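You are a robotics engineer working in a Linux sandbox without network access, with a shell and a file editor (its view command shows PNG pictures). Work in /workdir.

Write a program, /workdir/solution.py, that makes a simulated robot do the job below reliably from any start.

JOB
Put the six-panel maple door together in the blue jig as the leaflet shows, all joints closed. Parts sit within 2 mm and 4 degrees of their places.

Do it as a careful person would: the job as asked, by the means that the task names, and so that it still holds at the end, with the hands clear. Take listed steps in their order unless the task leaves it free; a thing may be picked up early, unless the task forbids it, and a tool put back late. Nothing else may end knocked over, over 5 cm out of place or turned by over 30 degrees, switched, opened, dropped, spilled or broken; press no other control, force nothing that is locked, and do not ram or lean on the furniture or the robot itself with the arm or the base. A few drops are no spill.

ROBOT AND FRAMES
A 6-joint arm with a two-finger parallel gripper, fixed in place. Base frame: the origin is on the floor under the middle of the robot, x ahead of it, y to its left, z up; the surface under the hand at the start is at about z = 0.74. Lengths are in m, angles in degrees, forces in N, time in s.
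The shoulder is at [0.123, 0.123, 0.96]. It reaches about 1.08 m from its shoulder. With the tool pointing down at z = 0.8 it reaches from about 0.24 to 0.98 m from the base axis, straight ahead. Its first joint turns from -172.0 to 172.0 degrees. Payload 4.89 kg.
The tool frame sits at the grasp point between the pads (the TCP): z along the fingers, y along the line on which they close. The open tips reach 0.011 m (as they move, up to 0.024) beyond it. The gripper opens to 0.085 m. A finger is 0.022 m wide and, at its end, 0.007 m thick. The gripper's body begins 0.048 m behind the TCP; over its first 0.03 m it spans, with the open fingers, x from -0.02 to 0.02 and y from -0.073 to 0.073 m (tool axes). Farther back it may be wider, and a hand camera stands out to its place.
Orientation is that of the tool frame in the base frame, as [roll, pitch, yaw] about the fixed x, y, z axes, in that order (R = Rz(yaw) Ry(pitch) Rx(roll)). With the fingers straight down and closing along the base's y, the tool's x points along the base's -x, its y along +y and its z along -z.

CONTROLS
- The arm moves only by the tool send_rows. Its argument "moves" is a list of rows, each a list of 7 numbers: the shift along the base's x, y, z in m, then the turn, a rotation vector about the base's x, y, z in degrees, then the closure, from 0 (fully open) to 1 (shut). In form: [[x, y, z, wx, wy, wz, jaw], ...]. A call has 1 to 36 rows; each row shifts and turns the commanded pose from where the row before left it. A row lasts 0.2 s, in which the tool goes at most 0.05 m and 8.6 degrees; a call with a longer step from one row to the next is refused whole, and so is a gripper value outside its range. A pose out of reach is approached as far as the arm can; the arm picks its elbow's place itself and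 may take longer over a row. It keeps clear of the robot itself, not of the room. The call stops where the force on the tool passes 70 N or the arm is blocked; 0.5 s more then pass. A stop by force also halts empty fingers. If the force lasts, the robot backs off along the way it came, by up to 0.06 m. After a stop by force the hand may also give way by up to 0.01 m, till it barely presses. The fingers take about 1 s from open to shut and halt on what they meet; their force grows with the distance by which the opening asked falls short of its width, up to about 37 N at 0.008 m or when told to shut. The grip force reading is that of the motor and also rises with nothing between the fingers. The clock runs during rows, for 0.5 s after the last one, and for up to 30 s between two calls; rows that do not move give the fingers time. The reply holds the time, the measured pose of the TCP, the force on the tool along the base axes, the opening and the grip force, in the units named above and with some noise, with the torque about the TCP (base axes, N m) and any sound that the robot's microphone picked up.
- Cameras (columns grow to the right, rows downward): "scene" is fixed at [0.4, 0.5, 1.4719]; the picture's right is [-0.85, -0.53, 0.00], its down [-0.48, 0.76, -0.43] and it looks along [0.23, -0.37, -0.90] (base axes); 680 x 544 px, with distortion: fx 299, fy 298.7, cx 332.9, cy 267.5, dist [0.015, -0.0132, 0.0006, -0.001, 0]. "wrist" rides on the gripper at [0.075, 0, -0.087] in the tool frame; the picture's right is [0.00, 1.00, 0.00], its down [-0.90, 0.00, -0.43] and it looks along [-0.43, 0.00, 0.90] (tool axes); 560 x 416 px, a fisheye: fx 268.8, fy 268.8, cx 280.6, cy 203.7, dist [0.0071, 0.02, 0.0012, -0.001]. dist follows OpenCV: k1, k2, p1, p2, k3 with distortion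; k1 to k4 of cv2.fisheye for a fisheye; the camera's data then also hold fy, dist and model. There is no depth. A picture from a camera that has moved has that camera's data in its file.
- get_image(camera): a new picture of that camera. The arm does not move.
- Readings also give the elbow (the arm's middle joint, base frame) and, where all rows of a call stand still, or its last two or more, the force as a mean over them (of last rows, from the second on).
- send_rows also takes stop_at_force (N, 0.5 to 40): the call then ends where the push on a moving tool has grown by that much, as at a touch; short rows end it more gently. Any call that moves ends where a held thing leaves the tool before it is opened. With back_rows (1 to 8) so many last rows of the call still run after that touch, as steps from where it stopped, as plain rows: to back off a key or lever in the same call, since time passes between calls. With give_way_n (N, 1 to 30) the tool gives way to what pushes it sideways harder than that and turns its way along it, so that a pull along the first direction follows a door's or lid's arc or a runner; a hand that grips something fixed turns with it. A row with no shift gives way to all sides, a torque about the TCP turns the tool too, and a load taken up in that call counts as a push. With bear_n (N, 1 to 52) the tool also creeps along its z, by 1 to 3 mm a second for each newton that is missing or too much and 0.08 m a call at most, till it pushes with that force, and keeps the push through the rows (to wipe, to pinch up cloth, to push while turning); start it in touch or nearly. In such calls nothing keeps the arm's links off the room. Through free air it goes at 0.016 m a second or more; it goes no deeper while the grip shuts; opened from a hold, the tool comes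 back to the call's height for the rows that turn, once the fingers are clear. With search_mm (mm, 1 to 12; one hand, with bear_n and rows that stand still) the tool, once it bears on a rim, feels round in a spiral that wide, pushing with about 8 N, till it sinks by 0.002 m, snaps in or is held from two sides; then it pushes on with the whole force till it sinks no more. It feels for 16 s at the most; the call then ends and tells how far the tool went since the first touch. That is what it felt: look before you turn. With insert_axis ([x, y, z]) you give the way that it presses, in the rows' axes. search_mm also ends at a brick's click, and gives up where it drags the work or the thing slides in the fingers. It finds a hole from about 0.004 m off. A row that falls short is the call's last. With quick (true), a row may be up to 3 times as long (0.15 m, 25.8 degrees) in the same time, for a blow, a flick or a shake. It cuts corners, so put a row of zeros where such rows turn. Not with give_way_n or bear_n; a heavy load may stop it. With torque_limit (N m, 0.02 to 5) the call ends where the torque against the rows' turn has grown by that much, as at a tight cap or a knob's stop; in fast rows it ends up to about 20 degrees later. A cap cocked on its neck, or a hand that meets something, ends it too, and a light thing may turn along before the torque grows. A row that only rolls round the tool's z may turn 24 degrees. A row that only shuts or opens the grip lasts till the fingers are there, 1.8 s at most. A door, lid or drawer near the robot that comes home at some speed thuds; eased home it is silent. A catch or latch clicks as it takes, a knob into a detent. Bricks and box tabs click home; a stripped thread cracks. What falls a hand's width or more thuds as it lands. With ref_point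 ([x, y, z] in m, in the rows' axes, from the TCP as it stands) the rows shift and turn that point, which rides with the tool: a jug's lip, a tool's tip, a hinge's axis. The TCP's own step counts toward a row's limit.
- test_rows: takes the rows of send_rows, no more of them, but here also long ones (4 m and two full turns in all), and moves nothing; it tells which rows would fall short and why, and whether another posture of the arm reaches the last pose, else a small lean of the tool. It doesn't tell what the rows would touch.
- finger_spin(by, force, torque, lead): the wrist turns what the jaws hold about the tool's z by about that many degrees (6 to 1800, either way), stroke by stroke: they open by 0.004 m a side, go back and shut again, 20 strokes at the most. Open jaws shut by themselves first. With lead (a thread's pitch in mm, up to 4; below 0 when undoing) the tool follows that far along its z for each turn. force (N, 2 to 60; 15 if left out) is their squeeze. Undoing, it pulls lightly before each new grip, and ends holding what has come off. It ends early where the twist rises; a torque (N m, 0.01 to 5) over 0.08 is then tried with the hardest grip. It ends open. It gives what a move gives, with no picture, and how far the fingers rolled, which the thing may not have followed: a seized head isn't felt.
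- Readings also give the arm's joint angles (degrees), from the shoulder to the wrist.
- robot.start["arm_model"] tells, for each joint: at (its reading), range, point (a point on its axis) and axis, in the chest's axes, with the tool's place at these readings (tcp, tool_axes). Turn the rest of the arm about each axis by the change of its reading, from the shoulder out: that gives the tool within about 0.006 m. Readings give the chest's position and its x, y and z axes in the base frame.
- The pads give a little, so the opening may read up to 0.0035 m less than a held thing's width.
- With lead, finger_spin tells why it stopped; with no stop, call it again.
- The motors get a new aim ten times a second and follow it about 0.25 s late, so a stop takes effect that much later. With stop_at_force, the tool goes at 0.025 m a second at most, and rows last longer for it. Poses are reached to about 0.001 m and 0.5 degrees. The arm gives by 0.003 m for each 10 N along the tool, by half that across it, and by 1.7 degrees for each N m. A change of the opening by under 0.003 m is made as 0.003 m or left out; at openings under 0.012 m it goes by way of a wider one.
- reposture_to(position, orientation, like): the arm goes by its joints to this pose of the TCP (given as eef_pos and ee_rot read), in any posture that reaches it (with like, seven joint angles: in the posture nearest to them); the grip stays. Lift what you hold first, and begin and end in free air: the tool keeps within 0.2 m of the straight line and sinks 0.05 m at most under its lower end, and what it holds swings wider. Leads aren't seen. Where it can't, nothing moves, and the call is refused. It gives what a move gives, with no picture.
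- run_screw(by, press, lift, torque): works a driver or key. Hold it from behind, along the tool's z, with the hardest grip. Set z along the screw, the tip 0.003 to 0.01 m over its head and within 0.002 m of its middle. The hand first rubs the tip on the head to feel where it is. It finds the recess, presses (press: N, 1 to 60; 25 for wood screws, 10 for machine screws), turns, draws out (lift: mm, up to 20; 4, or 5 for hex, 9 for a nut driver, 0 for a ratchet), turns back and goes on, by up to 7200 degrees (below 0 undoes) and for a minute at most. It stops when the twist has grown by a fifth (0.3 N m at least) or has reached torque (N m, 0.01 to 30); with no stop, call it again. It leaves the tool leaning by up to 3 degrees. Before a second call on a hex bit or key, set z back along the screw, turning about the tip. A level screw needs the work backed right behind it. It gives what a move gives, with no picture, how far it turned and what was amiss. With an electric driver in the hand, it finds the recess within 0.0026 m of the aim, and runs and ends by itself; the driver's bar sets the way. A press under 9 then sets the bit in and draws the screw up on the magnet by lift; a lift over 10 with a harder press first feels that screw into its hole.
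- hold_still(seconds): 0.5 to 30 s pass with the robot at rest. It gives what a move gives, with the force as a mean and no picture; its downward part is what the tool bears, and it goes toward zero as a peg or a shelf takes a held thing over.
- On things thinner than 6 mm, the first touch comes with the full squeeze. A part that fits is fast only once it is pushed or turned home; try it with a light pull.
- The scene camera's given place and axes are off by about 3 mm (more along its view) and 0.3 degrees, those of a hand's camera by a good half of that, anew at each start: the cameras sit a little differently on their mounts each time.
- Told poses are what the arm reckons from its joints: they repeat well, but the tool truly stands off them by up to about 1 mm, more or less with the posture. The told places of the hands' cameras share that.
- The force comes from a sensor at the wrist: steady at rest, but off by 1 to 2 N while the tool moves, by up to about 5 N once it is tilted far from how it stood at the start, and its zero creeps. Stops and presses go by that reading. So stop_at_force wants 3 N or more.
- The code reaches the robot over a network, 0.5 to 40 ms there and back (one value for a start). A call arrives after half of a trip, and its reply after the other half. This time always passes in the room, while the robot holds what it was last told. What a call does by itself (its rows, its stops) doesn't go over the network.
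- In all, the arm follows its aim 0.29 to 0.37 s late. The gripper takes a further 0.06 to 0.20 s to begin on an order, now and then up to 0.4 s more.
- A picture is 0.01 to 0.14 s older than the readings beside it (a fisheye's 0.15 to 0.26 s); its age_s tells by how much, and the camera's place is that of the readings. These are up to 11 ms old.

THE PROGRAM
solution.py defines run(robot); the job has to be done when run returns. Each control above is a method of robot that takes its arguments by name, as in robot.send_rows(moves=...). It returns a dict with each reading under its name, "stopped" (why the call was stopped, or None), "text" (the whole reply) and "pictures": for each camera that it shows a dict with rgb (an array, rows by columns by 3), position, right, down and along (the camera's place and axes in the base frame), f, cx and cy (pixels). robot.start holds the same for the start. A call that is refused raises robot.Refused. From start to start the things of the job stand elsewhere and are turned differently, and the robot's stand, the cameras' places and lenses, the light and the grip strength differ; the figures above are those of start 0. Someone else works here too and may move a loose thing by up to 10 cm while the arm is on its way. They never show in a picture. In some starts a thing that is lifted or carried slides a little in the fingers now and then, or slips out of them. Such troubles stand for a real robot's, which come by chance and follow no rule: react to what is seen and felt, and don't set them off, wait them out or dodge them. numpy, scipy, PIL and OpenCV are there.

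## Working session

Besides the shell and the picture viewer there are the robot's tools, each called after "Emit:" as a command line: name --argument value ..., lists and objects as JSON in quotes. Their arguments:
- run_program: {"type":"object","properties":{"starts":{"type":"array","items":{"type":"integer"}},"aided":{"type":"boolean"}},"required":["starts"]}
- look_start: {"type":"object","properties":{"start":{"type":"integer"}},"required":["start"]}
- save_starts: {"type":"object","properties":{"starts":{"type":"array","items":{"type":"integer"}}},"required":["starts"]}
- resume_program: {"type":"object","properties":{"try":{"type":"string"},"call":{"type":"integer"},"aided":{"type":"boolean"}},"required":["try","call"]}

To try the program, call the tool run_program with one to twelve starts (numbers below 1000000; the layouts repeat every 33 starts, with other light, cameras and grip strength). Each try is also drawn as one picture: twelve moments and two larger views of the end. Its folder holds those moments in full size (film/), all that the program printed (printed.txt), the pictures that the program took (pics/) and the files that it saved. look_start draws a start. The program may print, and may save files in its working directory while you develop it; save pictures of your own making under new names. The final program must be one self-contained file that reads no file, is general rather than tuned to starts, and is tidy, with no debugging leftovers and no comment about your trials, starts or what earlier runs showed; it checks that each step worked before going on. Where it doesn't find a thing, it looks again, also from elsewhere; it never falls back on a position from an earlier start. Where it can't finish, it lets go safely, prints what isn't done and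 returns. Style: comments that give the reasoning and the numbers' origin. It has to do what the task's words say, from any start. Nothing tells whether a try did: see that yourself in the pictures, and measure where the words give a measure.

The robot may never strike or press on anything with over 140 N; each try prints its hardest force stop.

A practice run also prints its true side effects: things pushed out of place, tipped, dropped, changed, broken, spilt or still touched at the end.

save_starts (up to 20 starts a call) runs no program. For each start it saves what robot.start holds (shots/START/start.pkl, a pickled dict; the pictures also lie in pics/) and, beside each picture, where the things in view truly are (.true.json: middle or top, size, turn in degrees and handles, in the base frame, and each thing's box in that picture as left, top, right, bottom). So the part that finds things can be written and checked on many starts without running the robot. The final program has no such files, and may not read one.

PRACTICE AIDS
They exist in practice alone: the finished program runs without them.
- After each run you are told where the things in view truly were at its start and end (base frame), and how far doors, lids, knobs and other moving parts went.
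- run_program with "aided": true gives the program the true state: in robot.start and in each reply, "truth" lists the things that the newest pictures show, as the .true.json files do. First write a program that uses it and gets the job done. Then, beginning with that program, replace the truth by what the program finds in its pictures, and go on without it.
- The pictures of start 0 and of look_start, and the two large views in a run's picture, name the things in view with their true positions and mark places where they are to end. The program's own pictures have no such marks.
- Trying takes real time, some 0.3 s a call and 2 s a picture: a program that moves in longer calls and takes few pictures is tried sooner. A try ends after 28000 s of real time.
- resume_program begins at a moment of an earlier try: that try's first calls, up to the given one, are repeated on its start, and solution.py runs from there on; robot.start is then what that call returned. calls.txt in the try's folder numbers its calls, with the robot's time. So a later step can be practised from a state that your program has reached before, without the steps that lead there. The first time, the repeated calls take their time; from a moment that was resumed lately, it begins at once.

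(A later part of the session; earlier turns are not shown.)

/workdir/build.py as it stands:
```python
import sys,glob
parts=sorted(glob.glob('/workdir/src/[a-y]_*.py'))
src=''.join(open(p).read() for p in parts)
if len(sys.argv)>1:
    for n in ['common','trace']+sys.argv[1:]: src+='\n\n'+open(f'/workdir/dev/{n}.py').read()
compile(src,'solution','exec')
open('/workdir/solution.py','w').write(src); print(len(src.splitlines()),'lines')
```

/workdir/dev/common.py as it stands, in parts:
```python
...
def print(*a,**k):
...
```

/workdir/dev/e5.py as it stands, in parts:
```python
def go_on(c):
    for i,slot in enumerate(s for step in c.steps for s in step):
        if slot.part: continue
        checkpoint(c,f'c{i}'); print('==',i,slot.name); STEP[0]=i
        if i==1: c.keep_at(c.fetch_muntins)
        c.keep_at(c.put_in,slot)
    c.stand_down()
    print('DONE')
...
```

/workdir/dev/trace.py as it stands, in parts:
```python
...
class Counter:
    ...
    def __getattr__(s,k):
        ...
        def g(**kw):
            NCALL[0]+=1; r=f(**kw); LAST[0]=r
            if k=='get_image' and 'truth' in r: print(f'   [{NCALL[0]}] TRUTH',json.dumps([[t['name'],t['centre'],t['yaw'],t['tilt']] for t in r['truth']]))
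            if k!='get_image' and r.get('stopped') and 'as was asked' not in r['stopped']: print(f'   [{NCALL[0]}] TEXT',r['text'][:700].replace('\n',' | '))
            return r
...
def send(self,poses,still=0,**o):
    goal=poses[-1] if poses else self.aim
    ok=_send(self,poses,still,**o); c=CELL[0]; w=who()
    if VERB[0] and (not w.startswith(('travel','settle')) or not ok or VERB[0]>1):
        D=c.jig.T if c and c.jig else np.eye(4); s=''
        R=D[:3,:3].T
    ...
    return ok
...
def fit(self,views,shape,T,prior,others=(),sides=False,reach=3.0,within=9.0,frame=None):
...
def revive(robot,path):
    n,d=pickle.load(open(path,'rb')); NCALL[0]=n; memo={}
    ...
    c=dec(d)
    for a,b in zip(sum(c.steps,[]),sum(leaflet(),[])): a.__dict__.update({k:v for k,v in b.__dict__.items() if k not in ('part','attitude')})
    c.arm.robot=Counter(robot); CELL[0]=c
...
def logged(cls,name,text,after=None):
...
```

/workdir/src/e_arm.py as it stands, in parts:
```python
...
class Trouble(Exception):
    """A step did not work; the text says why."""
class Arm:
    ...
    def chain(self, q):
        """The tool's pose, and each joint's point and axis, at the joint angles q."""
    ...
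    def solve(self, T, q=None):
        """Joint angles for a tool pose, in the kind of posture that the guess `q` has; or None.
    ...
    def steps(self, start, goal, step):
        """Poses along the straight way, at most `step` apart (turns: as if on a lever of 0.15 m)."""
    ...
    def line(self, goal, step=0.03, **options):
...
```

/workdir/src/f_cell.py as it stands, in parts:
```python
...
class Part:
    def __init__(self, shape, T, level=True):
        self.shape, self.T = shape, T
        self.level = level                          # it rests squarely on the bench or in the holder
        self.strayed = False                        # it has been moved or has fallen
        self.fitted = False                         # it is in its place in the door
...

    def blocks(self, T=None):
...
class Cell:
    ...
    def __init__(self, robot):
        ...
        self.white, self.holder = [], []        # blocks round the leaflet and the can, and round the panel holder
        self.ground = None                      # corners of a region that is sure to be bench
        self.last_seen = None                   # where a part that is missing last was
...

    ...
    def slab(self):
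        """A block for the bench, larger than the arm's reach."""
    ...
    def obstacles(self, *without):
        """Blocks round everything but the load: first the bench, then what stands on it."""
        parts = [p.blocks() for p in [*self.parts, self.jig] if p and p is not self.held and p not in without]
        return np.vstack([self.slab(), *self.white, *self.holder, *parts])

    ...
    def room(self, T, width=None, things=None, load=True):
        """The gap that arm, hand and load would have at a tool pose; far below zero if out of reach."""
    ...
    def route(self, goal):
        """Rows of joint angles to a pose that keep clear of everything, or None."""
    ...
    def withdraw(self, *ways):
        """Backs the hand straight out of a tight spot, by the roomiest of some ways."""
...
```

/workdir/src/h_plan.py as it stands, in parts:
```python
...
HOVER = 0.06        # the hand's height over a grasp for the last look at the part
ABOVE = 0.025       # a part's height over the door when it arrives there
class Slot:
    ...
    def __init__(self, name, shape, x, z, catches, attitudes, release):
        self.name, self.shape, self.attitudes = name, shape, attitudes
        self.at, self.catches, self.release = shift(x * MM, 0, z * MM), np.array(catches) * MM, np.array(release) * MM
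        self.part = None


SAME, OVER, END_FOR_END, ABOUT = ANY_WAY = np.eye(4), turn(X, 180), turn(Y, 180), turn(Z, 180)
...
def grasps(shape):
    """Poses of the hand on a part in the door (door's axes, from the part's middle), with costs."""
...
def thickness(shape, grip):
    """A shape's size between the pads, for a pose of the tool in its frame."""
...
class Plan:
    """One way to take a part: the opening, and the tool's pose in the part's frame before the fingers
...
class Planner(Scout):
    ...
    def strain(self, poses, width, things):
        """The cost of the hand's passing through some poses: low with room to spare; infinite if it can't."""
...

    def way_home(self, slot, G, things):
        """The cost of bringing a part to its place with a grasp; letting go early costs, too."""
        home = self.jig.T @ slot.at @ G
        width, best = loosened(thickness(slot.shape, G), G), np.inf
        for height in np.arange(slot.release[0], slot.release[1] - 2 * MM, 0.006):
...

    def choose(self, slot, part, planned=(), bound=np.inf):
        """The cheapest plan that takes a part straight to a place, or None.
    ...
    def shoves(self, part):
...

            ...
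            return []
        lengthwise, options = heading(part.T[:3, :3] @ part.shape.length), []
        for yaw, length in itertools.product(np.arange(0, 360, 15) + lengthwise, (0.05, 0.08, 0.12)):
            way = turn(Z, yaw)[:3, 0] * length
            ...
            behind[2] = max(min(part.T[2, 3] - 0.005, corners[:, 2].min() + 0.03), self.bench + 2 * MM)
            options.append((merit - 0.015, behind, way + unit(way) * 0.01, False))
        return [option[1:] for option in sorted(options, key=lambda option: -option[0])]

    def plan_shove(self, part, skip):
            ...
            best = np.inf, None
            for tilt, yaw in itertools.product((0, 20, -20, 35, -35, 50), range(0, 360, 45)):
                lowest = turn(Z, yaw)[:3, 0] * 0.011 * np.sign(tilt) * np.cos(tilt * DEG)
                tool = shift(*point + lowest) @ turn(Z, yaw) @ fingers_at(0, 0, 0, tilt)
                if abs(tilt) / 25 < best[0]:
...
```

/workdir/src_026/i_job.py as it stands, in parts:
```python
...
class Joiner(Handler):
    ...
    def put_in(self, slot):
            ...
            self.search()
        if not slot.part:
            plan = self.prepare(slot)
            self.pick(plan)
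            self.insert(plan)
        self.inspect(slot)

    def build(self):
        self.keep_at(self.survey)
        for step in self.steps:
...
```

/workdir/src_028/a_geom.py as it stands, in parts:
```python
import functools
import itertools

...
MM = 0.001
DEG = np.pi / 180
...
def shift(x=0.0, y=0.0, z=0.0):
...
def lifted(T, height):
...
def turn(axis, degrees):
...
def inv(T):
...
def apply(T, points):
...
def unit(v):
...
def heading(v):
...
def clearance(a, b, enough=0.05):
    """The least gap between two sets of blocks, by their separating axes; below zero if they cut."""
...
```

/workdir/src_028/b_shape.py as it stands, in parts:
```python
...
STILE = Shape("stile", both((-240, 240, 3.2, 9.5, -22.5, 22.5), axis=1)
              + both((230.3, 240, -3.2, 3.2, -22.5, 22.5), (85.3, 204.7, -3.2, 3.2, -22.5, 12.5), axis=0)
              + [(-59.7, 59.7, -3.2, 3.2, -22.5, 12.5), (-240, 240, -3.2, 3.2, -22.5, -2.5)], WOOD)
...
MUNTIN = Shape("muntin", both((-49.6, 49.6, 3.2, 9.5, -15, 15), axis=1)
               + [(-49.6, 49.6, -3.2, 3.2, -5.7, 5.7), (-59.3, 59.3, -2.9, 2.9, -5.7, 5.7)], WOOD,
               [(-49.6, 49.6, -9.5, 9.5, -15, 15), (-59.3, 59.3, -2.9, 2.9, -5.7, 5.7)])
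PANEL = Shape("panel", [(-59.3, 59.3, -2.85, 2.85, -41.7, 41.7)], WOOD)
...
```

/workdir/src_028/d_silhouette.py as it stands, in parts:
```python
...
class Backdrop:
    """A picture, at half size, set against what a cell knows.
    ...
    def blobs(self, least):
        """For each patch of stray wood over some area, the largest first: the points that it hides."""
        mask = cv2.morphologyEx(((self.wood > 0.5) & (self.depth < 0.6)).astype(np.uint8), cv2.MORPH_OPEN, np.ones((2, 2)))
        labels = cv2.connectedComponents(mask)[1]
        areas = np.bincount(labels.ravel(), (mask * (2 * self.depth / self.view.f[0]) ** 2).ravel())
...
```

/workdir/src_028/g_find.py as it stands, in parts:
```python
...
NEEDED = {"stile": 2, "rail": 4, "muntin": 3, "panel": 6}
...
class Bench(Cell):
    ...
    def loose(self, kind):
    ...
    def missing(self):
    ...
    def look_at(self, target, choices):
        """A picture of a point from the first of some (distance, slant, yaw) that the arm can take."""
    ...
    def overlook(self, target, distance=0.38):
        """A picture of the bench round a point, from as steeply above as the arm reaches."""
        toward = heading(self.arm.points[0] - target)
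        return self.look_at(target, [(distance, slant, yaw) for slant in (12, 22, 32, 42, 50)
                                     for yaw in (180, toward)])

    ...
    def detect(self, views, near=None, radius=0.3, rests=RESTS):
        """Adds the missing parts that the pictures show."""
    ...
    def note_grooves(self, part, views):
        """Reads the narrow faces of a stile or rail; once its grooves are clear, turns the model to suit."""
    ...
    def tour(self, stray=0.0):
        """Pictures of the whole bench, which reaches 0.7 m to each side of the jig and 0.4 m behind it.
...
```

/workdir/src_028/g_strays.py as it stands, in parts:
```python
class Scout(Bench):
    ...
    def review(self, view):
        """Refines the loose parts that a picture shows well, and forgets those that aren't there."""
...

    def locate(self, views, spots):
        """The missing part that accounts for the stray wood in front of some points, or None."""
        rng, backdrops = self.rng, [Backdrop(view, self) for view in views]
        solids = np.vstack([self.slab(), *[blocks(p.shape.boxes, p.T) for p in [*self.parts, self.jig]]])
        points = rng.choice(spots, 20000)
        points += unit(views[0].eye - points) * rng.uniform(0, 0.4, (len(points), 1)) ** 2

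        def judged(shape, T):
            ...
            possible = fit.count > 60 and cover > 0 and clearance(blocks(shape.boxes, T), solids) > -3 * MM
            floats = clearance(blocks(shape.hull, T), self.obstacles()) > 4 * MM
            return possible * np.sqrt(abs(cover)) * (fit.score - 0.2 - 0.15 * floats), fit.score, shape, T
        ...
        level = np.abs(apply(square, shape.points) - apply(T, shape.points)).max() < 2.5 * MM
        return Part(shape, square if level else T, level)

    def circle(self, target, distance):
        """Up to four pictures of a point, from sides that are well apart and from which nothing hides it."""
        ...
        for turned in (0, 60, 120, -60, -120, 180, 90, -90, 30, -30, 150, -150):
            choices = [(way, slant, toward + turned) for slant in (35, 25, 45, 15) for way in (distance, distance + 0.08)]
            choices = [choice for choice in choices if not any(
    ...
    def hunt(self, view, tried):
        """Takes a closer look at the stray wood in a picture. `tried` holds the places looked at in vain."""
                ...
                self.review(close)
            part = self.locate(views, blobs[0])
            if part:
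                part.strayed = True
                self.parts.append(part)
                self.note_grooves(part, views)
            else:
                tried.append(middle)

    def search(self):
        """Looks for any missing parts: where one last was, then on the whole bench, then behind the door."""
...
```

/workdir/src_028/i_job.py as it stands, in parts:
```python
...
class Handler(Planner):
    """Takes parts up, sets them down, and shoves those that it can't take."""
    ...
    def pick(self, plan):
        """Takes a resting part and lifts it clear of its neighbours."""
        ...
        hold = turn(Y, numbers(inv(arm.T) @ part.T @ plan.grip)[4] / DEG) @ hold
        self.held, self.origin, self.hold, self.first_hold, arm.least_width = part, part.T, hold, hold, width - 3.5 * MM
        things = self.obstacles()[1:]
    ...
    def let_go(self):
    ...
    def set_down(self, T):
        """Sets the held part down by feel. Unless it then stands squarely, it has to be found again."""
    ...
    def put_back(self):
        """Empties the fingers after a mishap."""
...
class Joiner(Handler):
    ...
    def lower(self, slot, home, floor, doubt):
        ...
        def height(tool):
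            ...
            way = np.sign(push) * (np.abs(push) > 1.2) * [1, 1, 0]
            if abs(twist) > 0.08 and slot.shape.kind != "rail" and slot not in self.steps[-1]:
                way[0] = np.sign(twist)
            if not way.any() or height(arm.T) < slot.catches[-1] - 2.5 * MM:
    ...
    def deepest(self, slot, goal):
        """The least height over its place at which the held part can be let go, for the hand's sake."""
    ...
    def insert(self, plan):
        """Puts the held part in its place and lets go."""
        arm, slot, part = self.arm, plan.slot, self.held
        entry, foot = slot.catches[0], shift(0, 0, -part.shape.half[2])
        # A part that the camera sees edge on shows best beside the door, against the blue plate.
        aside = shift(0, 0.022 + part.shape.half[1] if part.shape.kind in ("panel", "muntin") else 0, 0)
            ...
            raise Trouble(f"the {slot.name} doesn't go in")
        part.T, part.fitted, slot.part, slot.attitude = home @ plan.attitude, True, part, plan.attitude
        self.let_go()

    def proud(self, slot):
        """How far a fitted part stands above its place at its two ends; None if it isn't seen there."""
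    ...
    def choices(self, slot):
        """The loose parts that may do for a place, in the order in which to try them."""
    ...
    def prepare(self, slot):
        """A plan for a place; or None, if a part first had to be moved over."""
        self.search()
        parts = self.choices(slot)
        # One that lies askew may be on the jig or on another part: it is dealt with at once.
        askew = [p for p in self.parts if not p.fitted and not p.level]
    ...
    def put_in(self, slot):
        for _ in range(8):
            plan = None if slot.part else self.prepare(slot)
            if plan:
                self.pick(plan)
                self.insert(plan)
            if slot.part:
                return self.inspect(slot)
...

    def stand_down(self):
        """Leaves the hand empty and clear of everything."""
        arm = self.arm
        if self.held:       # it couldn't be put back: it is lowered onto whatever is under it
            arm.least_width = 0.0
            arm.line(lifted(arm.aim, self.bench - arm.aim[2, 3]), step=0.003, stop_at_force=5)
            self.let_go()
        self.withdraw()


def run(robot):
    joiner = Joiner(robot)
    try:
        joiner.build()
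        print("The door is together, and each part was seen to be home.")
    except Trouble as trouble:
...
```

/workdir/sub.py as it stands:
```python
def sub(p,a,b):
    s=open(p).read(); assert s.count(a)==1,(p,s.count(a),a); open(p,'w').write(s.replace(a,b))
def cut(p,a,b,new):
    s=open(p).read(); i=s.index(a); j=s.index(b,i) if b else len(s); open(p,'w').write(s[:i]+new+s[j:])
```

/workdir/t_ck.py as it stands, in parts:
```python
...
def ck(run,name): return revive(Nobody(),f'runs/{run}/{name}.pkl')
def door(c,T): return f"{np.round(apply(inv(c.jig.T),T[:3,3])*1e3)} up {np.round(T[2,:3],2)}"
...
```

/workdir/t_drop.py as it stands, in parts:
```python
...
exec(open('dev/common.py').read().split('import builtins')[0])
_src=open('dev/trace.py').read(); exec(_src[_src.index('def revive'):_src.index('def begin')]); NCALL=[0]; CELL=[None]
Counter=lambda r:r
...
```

```bash
cd /workdir && python3 - <<'E'
from sub import *
# ---- keep-off, on-door search
p='src/f_cell.py'
sub(p,"""        self.ground = None ""","""        self.unsure = []                        # blocks round where a missing part may stand out
        self.ground = None """)
sub(p,"return np.vstack([self.slab(), *self.white, *self.holder, *parts])","return np.vstack([self.slab(), *self.white, *self.holder, *self.unsure, *parts])")
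p='src/g_find.py'
sub(p,"""        return self.look_at(target, [(distance, slant, yaw) for slant in (12, 22, 32, 42, 50)
                                     for yaw in (180, toward)])""","""        return self.look_at(target, [(distance + more, slant, yaw) for more in (0, 0.1) for slant in (12, 22, 32, 42, 50)
                                     for yaw in (180, toward)])""")
p='src/d_silhouette.py'
sub(p,"""        mask = cv2.morphologyEx(((self.wood > 0.5) & (self.depth < 0.6)).astype(np.uint8), cv2.MORPH_OPEN, np.ones((2, 2)))
""","""        mask = ((self.wood > 0.5) & (self.depth < 0.7)).astype(np.uint8)
        mask &= cv2.dilate(cv2.erode(mask, np.ones((2, 2))), np.ones((2, 2)), anchor=(0, 0))
""")
p='src/g_strays.py'
sub(p,'''    def locate(self, views, spots):
        """The missing part that accounts for the stray wood in front of some points, or None."""
        rng, backdrops = self.rng, [Backdrop(view, self) for view in views]
        solids = np.vstack([self.slab(), *[blocks(p.shape.boxes, p.T) for p in [*self.parts, self.jig]]])
        points = rng.choice(spots, 20000)
        points += unit(views[0].eye - points) * rng.uniform(0, 0.4, (len(points), 1)) ** 2
''','''    def locate(self, views, points):
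        """The missing part that accounts for the stray wood among some points, or None."""
        if len(views) < 3:
            return None
        rng, backdrops = self.rng, [Backdrop(view, self) for view in views]
        solids = np.vstack([self.slab(), *[blocks(p.shape.boxes, p.T) for p in [*self.parts, self.jig]]])
''')
sub(p,"floats = clearance(blocks(shape.hull, T), self.obstacles()) > 4 * MM","floats = clearance(blocks(shape.hull, T), np.vstack([solids, *self.holder])) > 4 * MM")
sub(p,"""        return Part(shape, square if level else T, level)
""","""        part = Part(shape, square if level else T, level, strayed=True)
        self.note_grooves(part, views)
        return part
""")
sub(p,"""            part = self.locate(views, blobs[0])
            if part:
                part.strayed = True
                self.parts.append(part)
                self.note_grooves(part, views)
""","""            spots = self.rng.choice(blobs[0], 20000)
            part = self.locate(views, spots + unit(view.eye - spots) * self.rng.uniform(0, 0.4, (len(spots), 1)) ** 2)
            if part:
                self.parts.append(part)
""")
cut(p,'    def search(self',None,'''    def search_door(self):
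        """If a part went missing over the door, gives the door a wide berth and looks whether it is on it."""
        x, y, z = apply(inv(self.jig.T), self.last_seen)
        top = max(apply(p.T, p.shape.points)[:, 2].max() for p in [*self.parts, self.jig] if p.fitted or p is self.jig) - self.bench
        if abs(x) > 0.3 or abs(y) > 0.08 or z < 0.07:
            return
        self.unsure = [blocks([(-0.28, 0.28), (-0.05, 0.05), (0, max(top + 0.12, 0.25))], self.jig.T)]
        self.withdraw()
        views = list(self.circle(apply(self.jig.T, (x, 0, top + 0.01)), 0.3, (50, 40, 30)))
        half = 0.24 if "stile" in self.missing() else 0.1
        part = self.locate(views, apply(self.jig.T, self.rng.uniform((x - half, -0.03, 0.04), (x + half, 0.03, z + 0.05), (20000, 3))))
        if part and part.T[2, 3] > self.bench + 0.075:      # one that is lower is seen better from nearer
            self.parts.append(part)

    def search_bench(self):
        """Looks where a part last was, then on the whole bench, then behind the door."""
        first = [] if self.last_seen is None else [self.overlook(np.r_[self.last_seen[:2], self.bench], 0.34)]
        behind = (view for x in (-0.15, 0.15) for view in self.circle(apply(self.jig.T, (x, -0.07, 0.02)), 0.34))
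        tried = []
        for view in filter(None, itertools.chain(first, self.tour(0.07), behind)):
            self.review(view)
            if len(self.parts) < sum(NEEDED.values()) - 2:      # too many to tell apart by their outlines
                self.detect([view])
            self.hunt(view, tried)
            if not self.missing():
                return

    def search(self):
        """Looks for any parts that are missing."""
        try:
            if self.missing() and self.last_seen is not None:
                self.search_door()
            if self.missing():
                self.search_bench()
        finally:
            self.unsure = []
''')
sub(p,"    def circle(self, target, distance):","    def circle(self, target, distance, slants=(35, 25, 45, 15)):")
sub(p,"for slant in (35, 25, 45, 15) for way","for slant in slants for way")
p='src/f_cell.py'
sub(p,"def __init__(self, shape, T, level=True):","def __init__(self, shape, T, level=True, strayed=False):")
sub(p,"self.strayed = False                        # it","self.strayed = strayed                      # it")

# ---- planning
p='src/h_plan.py'
sub(p,"        self.part = None\n","        self.part, self.attitude = None, None       # what stands there, and which way round\n")
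sub(p,'''        home = self.jig.T @ slot.at @ G
''','''        if self.needs_regrip(slot, G):
            return 0.0
        home = self.jig.T @ slot.at @ G
''')
sub(p,'''    def way_home(self''','''    def needs_regrip(self, slot, G):
        """Whether a grasp is the one across the lower stile's width: the hand can't face the jig so low."""
        return slot is self.steps[0][0] and abs(G[2, 1]) > 0.8

    def way_home(self''')
sub(p,"""        lengthwise, options = heading(part.T[:3, :3] @ part.shape.length), []
""","""        lengthwise = heading(np.cross(Z, part.T[:3, 1]) if abs(part.T[2, 1]) < 0.9 else part.T[:3, :3] @ part.shape.length)
        options = []
""")
sub(p,"""            options.append((merit - 0.015, behind, way + unit(way) * 0.01, False))
""","""            for aside in (0, 7 * MM, -7 * MM):      # the tips are wide enough to catch even a panel's edge so
                options.append((merit - 0.015 - abs(aside), behind + aside * np.cross(Z, unit(way)), way + unit(way) * 0.01, False))
""")
sub(p,"""itertools.product((0, 20, -20, 35, -35, 50), range(0, 360, 45)):
                lowest = turn(Z, yaw)[:3, 0] * 0.011 * np.sign(tilt) * np.cos(tilt * DEG)
""","""itertools.product((0, 20, -20, 35, -35, 50), heading(way) + np.arange(0, 360, 45)):
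                lowest = turn(Z, yaw)[:3, 0] * 0.011 * np.sign(tilt) * np.cos(tilt * DEG) * on_top
""")

# ---- job
p='src/i_job.py'
sub(p,"self.held, self.origin, self.hold, self.first_hold, arm.least_width = part, part.T, hold, hold, width - 3.5 * MM",
      "self.held, self.origin, self.hold, self.first_hold, arm.least_width = part, arm.T @ hold, hold, hold, width - 3.5 * MM")
sub(p,"""            if abs(twist) > 0.08 and slot.shape.kind != "rail" and slot not in self.steps[-1]:
""","""            if abs(twist) > 0.08 and slot.lengthwise < height(arm.T) + 3 * MM:
""")
sub(p,"""        arm, slot, part = self.arm, plan.slot, self.held
        entry, foot""","""        arm, slot, part = self.arm, plan.slot, self.held
        slot.attitude = plan.attitude
        entry, foot""")
sub(p,"part.T, part.fitted, slot.part, slot.attitude = home @ plan.attitude, True, part, plan.attitude","part.T, part.fitted, slot.part = home @ plan.attitude, True, part")
sub(p,'''    def proud(self, slot):''','''    def regrip(self, plan):
        """Changes the hold on the lower stile from its width to its faces. Returns the new plan.

        It is laid on the jig's cheeks with its groove toward the robot. The hand slants down with
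        one finger under its front edge, and the pads tip it up about its back edge as they shut.
        """
        part, slot, (_, thick, wide) = self.held, plan.slot, STILE.half
        edge = self.jig.T @ shift(0, -wide, 0.038)
        lying = shift(0, wide, thick) @ ABOUT @ turn(X, 90) @ plan.attitude
        self.set_down(edge @ lying)
        opening, things, options = 2 * (thick + wide * np.sin(30 * DEG) * 2 / 2) + 0.0, self.obstacles()[1:], []
        opening = 2 * (thick + 2 * wide * np.sin(30 * DEG) + 3 * MM)
        things = self.obstacles(part)[1:]
        for _, G in grasps(STILE)[:2]:
            square = inv(plan.attitude) @ G
            tool = edge @ turn(X, 30) @ lying @ square
            cost = self.strain([tool, tool @ shift(0, 0, -HOVER)], opening, things) + self.way_home(slot, G, things)
            options.append(Plan(cost, part, opening, inv(edge @ lying) @ tool, square, slot, plan.attitude))
        plan = min(options, key=lambda option: option.cost)
        if part not in self.parts or plan.cost == np.inf:
            raise Trouble("the lower stile can't be stood up")
        self.pick(plan)
        return plan

    def adopt(self, slot):
        """Takes a part that has slipped from the fingers into its place for fitted."""
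        home = self.jig.T @ slot.at
        for part in self.loose(slot.shape.kind) if slot.attitude is not None else []:
            T = inv(home) @ part.T
            if np.abs(T[:2, 3]).max() < 3 * MM and abs(T[2, 3]) < slot.catches[0] - 5 * MM and np.abs(np.diag(T)).min() > 0.995:
                part.shape, part.T = slot.shape, lifted(home, T[2, 3]) @ slot.attitude
                part.known, part.fitted, slot.part = True, True, part
                return

    def proud(self, slot):''')
sub(p,"""        opening, things, options = 2 * (thick + wide * np.sin(30 * DEG) * 2 / 2) + 0.0, self.obstacles()[1:], []
        opening = 2 * (thick + 2 * wide * np.sin(30 * DEG) + 3 * MM)
        things = self.obstacles(part)[1:]
""","""        opening, things, options = 2 * (thick + 2 * wide * np.sin(30 * DEG) + 3 * MM), self.obstacles(part)[1:], []
""")
sub(p,"""        self.search()
        parts = self.choices(slot)
""","""        parts = self.choices(slot)
""")
sub(p,"""            plan = None if slot.part else self.prepare(slot)
            if plan:
                self.pick(plan)
                self.insert(plan)
""","""            if not slot.part:
                self.search()
                self.adopt(slot)
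            plan = None if slot.part else self.prepare(slot)
            if plan:
                self.pick(plan)
                self.insert(self.regrip(plan) if self.needs_regrip(slot, plan.attitude @ plan.square) else plan)
""")
cut(p,"    def stand_down(self)","def run(",'''    def stand_down(self):
        """Leaves the hand empty and clear of everything."""
        arm = self.arm
        with contextlib.suppress(Trouble):
            if self.held:
                self.put_back()
        with contextlib.suppress(Trouble):
            if self.held:       # it couldn't be put back: it is lowered onto whatever is under it
                arm.least_width = 0.0
                arm.line(lifted(arm.aim, self.bench - arm.aim[2, 3]), step=0.003, stop_at_force=5)
                self.let_go()
            self.withdraw()


''')
sub('src/a_geom.py',"import functools\n","import contextlib\nimport functools\n")
p='src/h_plan.py'
sub(p,"""np.array(catches) * MM, np.array(release) * MM
""","""np.array(catches) * MM, np.array(release) * MM
        # Down to this height a part passes between two rails, and it is its length that may not fit.
        self.lengthwise = self.catches[-3] if shape in (PANEL, MUNTIN) else np.inf
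""")
# dev hooks
p='dev/trace.py'
sub(p,"{k:v for k,v in b.__dict__.items() if k not in ('part','attitude')})","{k:v for k,v in b.__dict__.items() if k not in ('part','attitude')}); a.__dict__.setdefault('attitude',None)\n    c.__dict__.setdefault('unsure',[])")
sub(p,"def go_on(c):","logged(Joiner,'regrip',lambda c,p:'')\nlogged(Scout,'search_door',lambda c:np.round(apply(inv(c.jig.T),c.last_seen)*1e3))\ndef go_on(c):")
sub(p,"            if k!='get_image' and r.get('stopped')","            if k=='reposture_to': print(f'   [{NCALL[0]}] REPOSTURE',np.round(kw['like'],1),r['joint angles'],r['clock'],r['stopped'])\n            if k!='get_image' and r.get('stopped')")
sub(p,"startswith(('travel','settle'))","startswith(('travel','settle','follow'))")
E
grep -n "def lower" -A3 src/i_job.py | head -5; python3 t_sh.py | grep -v "^\["
cat > t_flat.py <<'E'
from t_ck import *
def test(run,k,kind,at,rot):
    c=ck(run,f'c{k}'); slot=sum(c.steps,[])[k]
    part=[p for p in c.loose(kind)][0] if kind!='stile' else c.choices(slot)[0] if all(p.known for p in c.loose('stile')) else min(c.loose('stile'),key=lambda p:apply(inv(c.jig.T),p.T[:3,3])[1])
    if at is None: at=apply(inv(c.jig.T),part.T[:3,3])[:2]*1e3
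    part.T=c.jig.T@shift(at[0]*MM,at[1]*MM,part.shape.half[1])@rot; part.known=True
    t0=time.time(); p=c.choose(slot,part)
    if not p: print(run,k,kind,'no plan'); return
    print(run,k,kind,f'cost {p.cost:.1f} {time.time()-t0:.0f}s',end=' ')
    a=c.arm; a.T=lifted(part.T@p.grip,HOVER); a.q=a.solve(a.T); a.width=thickness(part.shape,p.grip); c.held=part; c.hold=inv(p.square)
    if k==0:
        edge=c.jig.T@shift(0,-0.0225,0.038); lying=shift(0,0.0225,0.0095)@ABOUT@turn(X,90)@p.attitude
        r=c.route(lifted(edge@lying@p.square,HOVER)); print('to cheeks',r and len(r),end=' ')
        a.T=lifted(edge@lying@p.square,HOVER); a.q=a.solve(a.T); c.held=None; part.T=edge@lying
        for _,G in grasps(STILE)[:2]:
            sq=inv(p.attitude)@G; tool=edge@turn(X,30)@lying@sq; th=c.obstacles(part)[1:]
            a.T=lifted(edge@lying@p.square,HOVER); a.q=a.solve(a.T); c.held=None; a.width=0.07
            print('|',np.round(c.strain([tool,tool@shift(0,0,-HOVER)],0.07,th),1),np.round(c.way_home(slot,G,th),1),'room',round(c.room(tool,0.07)*1e3,1),end=' ')
            r=c.route(tool@shift(0,0,-HOVER)); print(r and len(r),end=' ')
            a.T=lifted(tool,HOVER); a.q=a.solve(a.T); a.width=0.019; c.held=part; c.hold=inv(sq)
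            r=c.route(lifted(c.jig.T@slot.at@G,0.05)); print(r and len(r),a.q/DEG,end=' ')
        print(); return
    aside=shift(0,0.022+part.shape.half[1] if kind!='stile' else 0,0)
    goal=lifted(c.jig.T@slot.at@aside@p.attitude,slot.catches[0]+ABOVE)@p.square
    r=c.route(goal); print('rows',r and len(r),'q',np.round(a.solve(goal)/DEG),'deepest',c.deepest(slot,c.jig.T@slot.at@p.attitude),f'{time.time()-t0:.0f}s', r and 'top %.2f'%max(a.chain(q)[0][2,3] for q in r))
for run in ('025_start77','025_start73','025_start68'):
    test(run,0,'stile',None,turn(X,90)); test(run,0,'stile',None,turn(X,-90))
    for k in (5,7): test(run,k,'panel',(-200,110),turn(X,90))
    for k in (8,10): test(run,k,'muntin',(-200,110),turn(X,90))
    test(run,12,'panel',(-200,110),turn(X,90)); test(run,14,'stile',None,turn(X,90)); test(run,14,'stile',None,turn(X,-90))
E
python3 t_flat.py
```

```text
201:    def lower(self, slot, home, floor, doubt):
202-        """Lowers the held part by feel, down to a height over its place. Returns the height it got to.
203-
204-        It may hang lower in the fingers than is thought, by `doubt`.
gap 0.0006000000000001022 left end rail
90
SHOVE (array([-143.,   35.,   68.]), array([ 0.  , -0.57, -0.82]), array([60.,  0.,  0.]), False) 4s
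gap 0.0009817639783520418 upper panel
111
SHOVE (array([-107.,   35.,   68.]), array([-0.  , -0.57, -0.82]), array([60.,  0., -0.]), False) 7s
025_start77 0 stile cost 3.0 0s to cheeks 40 | 0.0 0.0 room 3.0 68 50 [  7.29  37.41  87.13   4.32 -96.29  93.66] | 0.0 0.0 room 3.0 45 50 [  7.29  37.41  87.1    4.29 -96.3  -86.34] 
025_start77 0 stile cost 3.0 0s to cheeks 5 | 0.0 0.0 room 3.0 68 50 [  7.29  37.41  87.13   4.32 -96.29  93.66] | 0.0 0.0 room 3.0 45 50 [  7.29  37.41  87.1    4.29 -96.3  -86.34] 
025_start77 5 panel cost 7.5 0s rows 43 q [-10.  15. 109.  34. -80. -90.] deepest 0.02700000000000001 0s top 1.09
025_start77 7 panel cost 7.5 0s rows 50 q [  24.   29.   89.   28. -114.  -90.] deepest 0.02700000000000001 0s top 1.12
025_start77 8 muntin cost 4.8 1s rows 43 q [-10.  16. 113.  39. -80. -90.] deepest 0.028 1s top 1.07Traceback (most recent call last):
  File "<stdin>", line 209, in <module>
  File "/workdir/sub.py", line 2, in sub
    s=open(p).read(); assert s.count(a)==1,(p,s.count(a),a); open(p,'w').write(s.replace(a,b))
                             ^^^^^^^^^^^^^
AssertionError: ('dev/trace.py', 0, 'def go_on(c):')
Traceback (most recent call last):
  File "/workdir/t_flat.py", line 29, in <module>
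    for k in (8,10): test(run,k,'muntin',(-200,110),turn(X,90))
                     ~~~~^^^^^^^^^^^^^^^^^^^^^^^^^^^^^^^^^^^^^^
  File "/workdir/t_flat.py", line 3, in test
    c=ck(run,f'c{k}'); slot=sum(c.steps,[])[k]
  File "/workdir/t_ck.py", line 3, in ck
    def ck(run,name): return revive(Nobody(),f'runs/{run}/{name}.pkl')
                             ~~~~~~^^^^^^^^^^^^^^^^^^^^^^^^^^^^^^^^^^^
  File "<string>", line 2, in revive
FileNotFoundError: [Errno 2] No such file or directory: 'runs/025_start77/c10.pkl'
```

```bash
cd /workdir && python3 - <<'E'
from sub import *
p='dev/trace.py'
sub('dev/e5.py',"def go_on(c):","logged(Joiner,'regrip',lambda c,p:'')\nlogged(Scout,'search_door',lambda c:np.round(apply(inv(c.jig.T),c.last_seen)*1e3))\ndef go_on(c):")
sub(p,"            if k!='get_image' and r.get('stopped')","            if k=='reposture_to': print(f'   [{NCALL[0]}] REPOSTURE',np.round(kw['like'],1),r['joint angles'],r['clock'],r['stopped'])\n            if k!='get_image' and r.get('stopped')")
sub(p,"startswith(('travel','settle'))","startswith(('travel','settle','follow'))")
sub('t_flat.py',"('025_start77','025_start73','025_start68')","('025_start73','025_start68','025_start70')")
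E
python3 t_flat.py; grep -n "spots" dev/trace.py | cut -c1-150
```

```text
025_start73 0 stile cost 3.0 0s to cheeks 37 | 0.0 0.0 room 3.0 68 49 [  8.01  32.18  96.39   8.31 -96.93  93.99] | 0.0 0.0 room 3.0 45 49 [  8.02  32.18  96.4    8.32 -96.94 -86.  ] 
025_start73 0 stile cost 3.0 0s to cheeks 6 | 0.0 0.0 room 3.0 68 49 [  8.01  32.18  96.39   8.31 -96.93  93.99] | 0.0 0.0 room 3.0 45 49 [  8.02  32.18  96.4    8.32 -96.94 -86.  ] 
025_start73 5 panel cost 7.5 0s rows 40 q [-12.   9. 117.  36. -78.  90.] deepest 0.02700000000000001 1s top 1.13
025_start73 7 panel cost 7.5 0s rows 42 q [  26.   24.   96.   31. -116.   90.] deepest 0.02700000000000001 0s top 1.12
025_start73 8 muntin cost 4.8 1s rows 43 q [-12.  10. 121.  41. -78. -90.] deepest 0.028 1s top 1.07
025_start73 10 muntin cost 4.8 1s rows 51 q [  27.   25.  100.   35. -117.  -90.] deepest 0.028 1s top 1.10
025_start73 12 panel cost 7.8 0s rows 39 q [  9.  15. 110.  35. -99.  90.] deepest 0.026000000000000002 0s top 1.11
025_start73 14 stile cost 5.6 0s rows 44 q [  9.  17. 110.  37. -99. -90.] deepest 0.0 0s top 1.13
025_start73 14 stile cost 5.6 0s rows 55 q [  9.  17. 110.  37. -99. -90.] deepest 0.0 0s top 1.16
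025_start68 0 stile cost 3.0 0s to cheeks 37 | 0.0 0.0 room 3.0 69 49 [  12.48   39.79   82.8     1.96 -100.82   96.34] | 0.0 0.0 room 3.0 45 49 [  12.49   39.79   82.78    1.94 -100.83  -83.65] 
025_start68 0 stile cost 3.0 0s to cheeks 6 | 0.0 0.0 room 3.0 69 49 [  12.48   39.79   82.8     1.96 -100.82   96.34] | 0.0 0.0 room 3.0 45 49 [  12.49   39.79   82.78    1.94 -100.83  -83.65] 
025_start68 5 panel cost 7.5 0s rows 64 q [ -4.  16. 108.  34. -86.  90.] deepest 0.02700000000000001 1s top 1.11
025_start68 7 panel cost 7.5 0s rows 65 q [  28.   33.   82.   25. -118.   90.] deepest 0.02700000000000001 1s top 1.14
025_start68 8 muntin no plan
025_start68 10 muntin cost 4.8 1s rows 52 q [  29.   33.   86.   29. -119.  -90.] deepest 0.028 1s top 1.11
025_start68 12 panel cost 7.8 0s rows 64 q [  14.   23.   98.   31. -104.   90.] deepest 0.026000000000000002 1s top 1.12
025_start68 14 stile cost 5.7 0s rows 45 q [  14.   25.   98.   33. -104.   90.] deepest 0.0 0s top 1.14
025_start68 14 stile cost 5.7 0s rows 64 q [  14.   25.   98.   33. -104.   90.] deepest 0.0 0s top 1.15
025_start70 0 stile cost 3.0 0s to cheeks 40 | 0.0 0.0 room 3.0 68 52 [  2.31  25.09 108.23  13.31 -91.94  91.14] | 0.0 0.0 room 3.0 44 52 [  2.31  25.09 108.23  13.31 -91.94 -88.86] 
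025_start70 0 stile cost 3.0 0s to cheeks 6 | 0.0 0.0 room 3.0 68 52 [  2.31  25.09 108.23  13.31 -91.94  91.14] | 0.0 0.0 room 3.0 44 52 [  2.31  25.09 108.23  13.31 -91.94 -88.86] 
025_start70 5 panel cost 7.5 0s rows 41 q [-21.   2. 125.  37. -69. -90.] deepest 0.02700000000000001 0s top 1.08
025_start70 7 panel cost 7.5 0s rows 55 q [  23.   16.  108.   34. -113.  -90.] deepest 0.02700000000000001 1s top 1.15
025_start70 8 muntin cost 4.8 1s rows 41 q [-22.   3. 129.  42. -68. -90.] deepest 0.028 1s top 1.06
025_start70 10 muntin cost 4.8 1s rows 50 q [  24.   17.  112.   39. -114.  -90.] deepest 0.028 1s top 1.10
025_start70 12 panel cost 7.8 0s rows 46 q [  3.   6. 121.  37. -93. -90.] deepest 0.026000000000000002 0s top 1.10
025_start70 14 stile cost 5.4 0s rows 43 q [  3.   9. 121.  40. -93. -90.] deepest 0.0 0s top 1.12
025_start70 14 stile cost 5.4 0s rows 55 q [  3.   9. 121.  40. -93. -90.] deepest 0.0 0s top 1.19
104:def locate(self,views,spots):
106:    pickle.dump(([({k:x for k,x in v.__dict__.items() if k not in ('rgb','smooth')},v.rgb.astype(np.uint8)) for v in views],spots,LAST[0].get('tru
107:    t0=time.process_time(); p=_loc(self,views,spots); s=''
115:    print(f'  [{NCALL[0]}] LOCATE',self.missing(),len(views),'views at',np.round(apply(inv(self.jig.T),spots.mean(0))*1e3),'->',p and f"{p.shape.k
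```

```bash
cd /workdir && cat > dev/e8.py <<'E'
# emulated slips at chosen steps; a time over 100 means: that long after the last approach begins
_pick8=Handler.pick; PLAN=[None]; LATE=[None]
def pick8(self,plan):
    if PLAN[0] is None:
        rng=np.random.default_rng(int(abs(self.jig.T[:2,3].sum())*1e6))
        PLAN[0]={int(i):round(rng.uniform(0.6,8.0) if rng.random()>late else 100+rng.uniform(0,2.5),1) for i,late in CHOOSE(rng)}; print('  SLIPS',PLAN[0])
    t=PLAN[0].pop(STEP[0],None); ARM[0]=t if t and t<100 else None; LATE[0]=t-100 if t and t>=100 else None
    _pick8(self,plan)
Handler.pick=pick8
CHOOSE=lambda rng:[(0,0.1),(rng.choice([1,2,3,4,5,6,7,11,12,13]),0.5),(rng.choice([8,9,10,14,14]),0.5)]
_deep8=Joiner.deepest
def deep8(self,*a):
    if LATE[0] is not None: FUSE[0],LATE[0]=LATE[0],None
    return _deep8(self,*a)
Joiner.deepest=deep8
_lower8=Joiner.lower
def lower8(self,*a):
    FUSE[0]=None; return _lower8(self,*a)
Joiner.lower=lower8
_lg8=Handler.let_go
def lg8(self):
    FUSE[0]=None; _lg8(self)
Handler.let_go=lg8
E
sed -i 's/,spots,LAST\[0\].get/,spots[:3000],LAST[0].get/' dev/trace.py; python3 build.py e5 drop e8; cat ev.sh ev2.sh
```

```text
2320 lines
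#!/bin/bash
# usage: ev.sh RUN [FROM [TO]] : the main events of a run
sed -n "/${2:-SLIPS}/,/${3:-DONE}/p" runs/$1/trace.txt | grep -E "^==|^[a-zA-Z]|^  \[|DROP|^  [A-Z]|left the tool|^  File" | grep -vE "CHECKPOINT|>proud|>deepest|>plan_shove|TEXT" | sed -E 's/ +/ /g; s/\. / /g; s/\.\]/]/g; s/\[ /[/g; s/; trying again//' | cut -c1-200
#!/bin/bash
./ev.sh "$@" | grep -vE "<proud \[ ?-?[01]\.?[0-9]? +-?[01]\.?[0-9]? ?\]|<deepest|cost [0-3]\.. open (37|63|2.|1.) |has slipped" | sed -E 's/^== ([0-9]+).*/=\1/' | tr '\n' '@' | sed -E 's/@=/ =/g' | tr '@' '\n'
```

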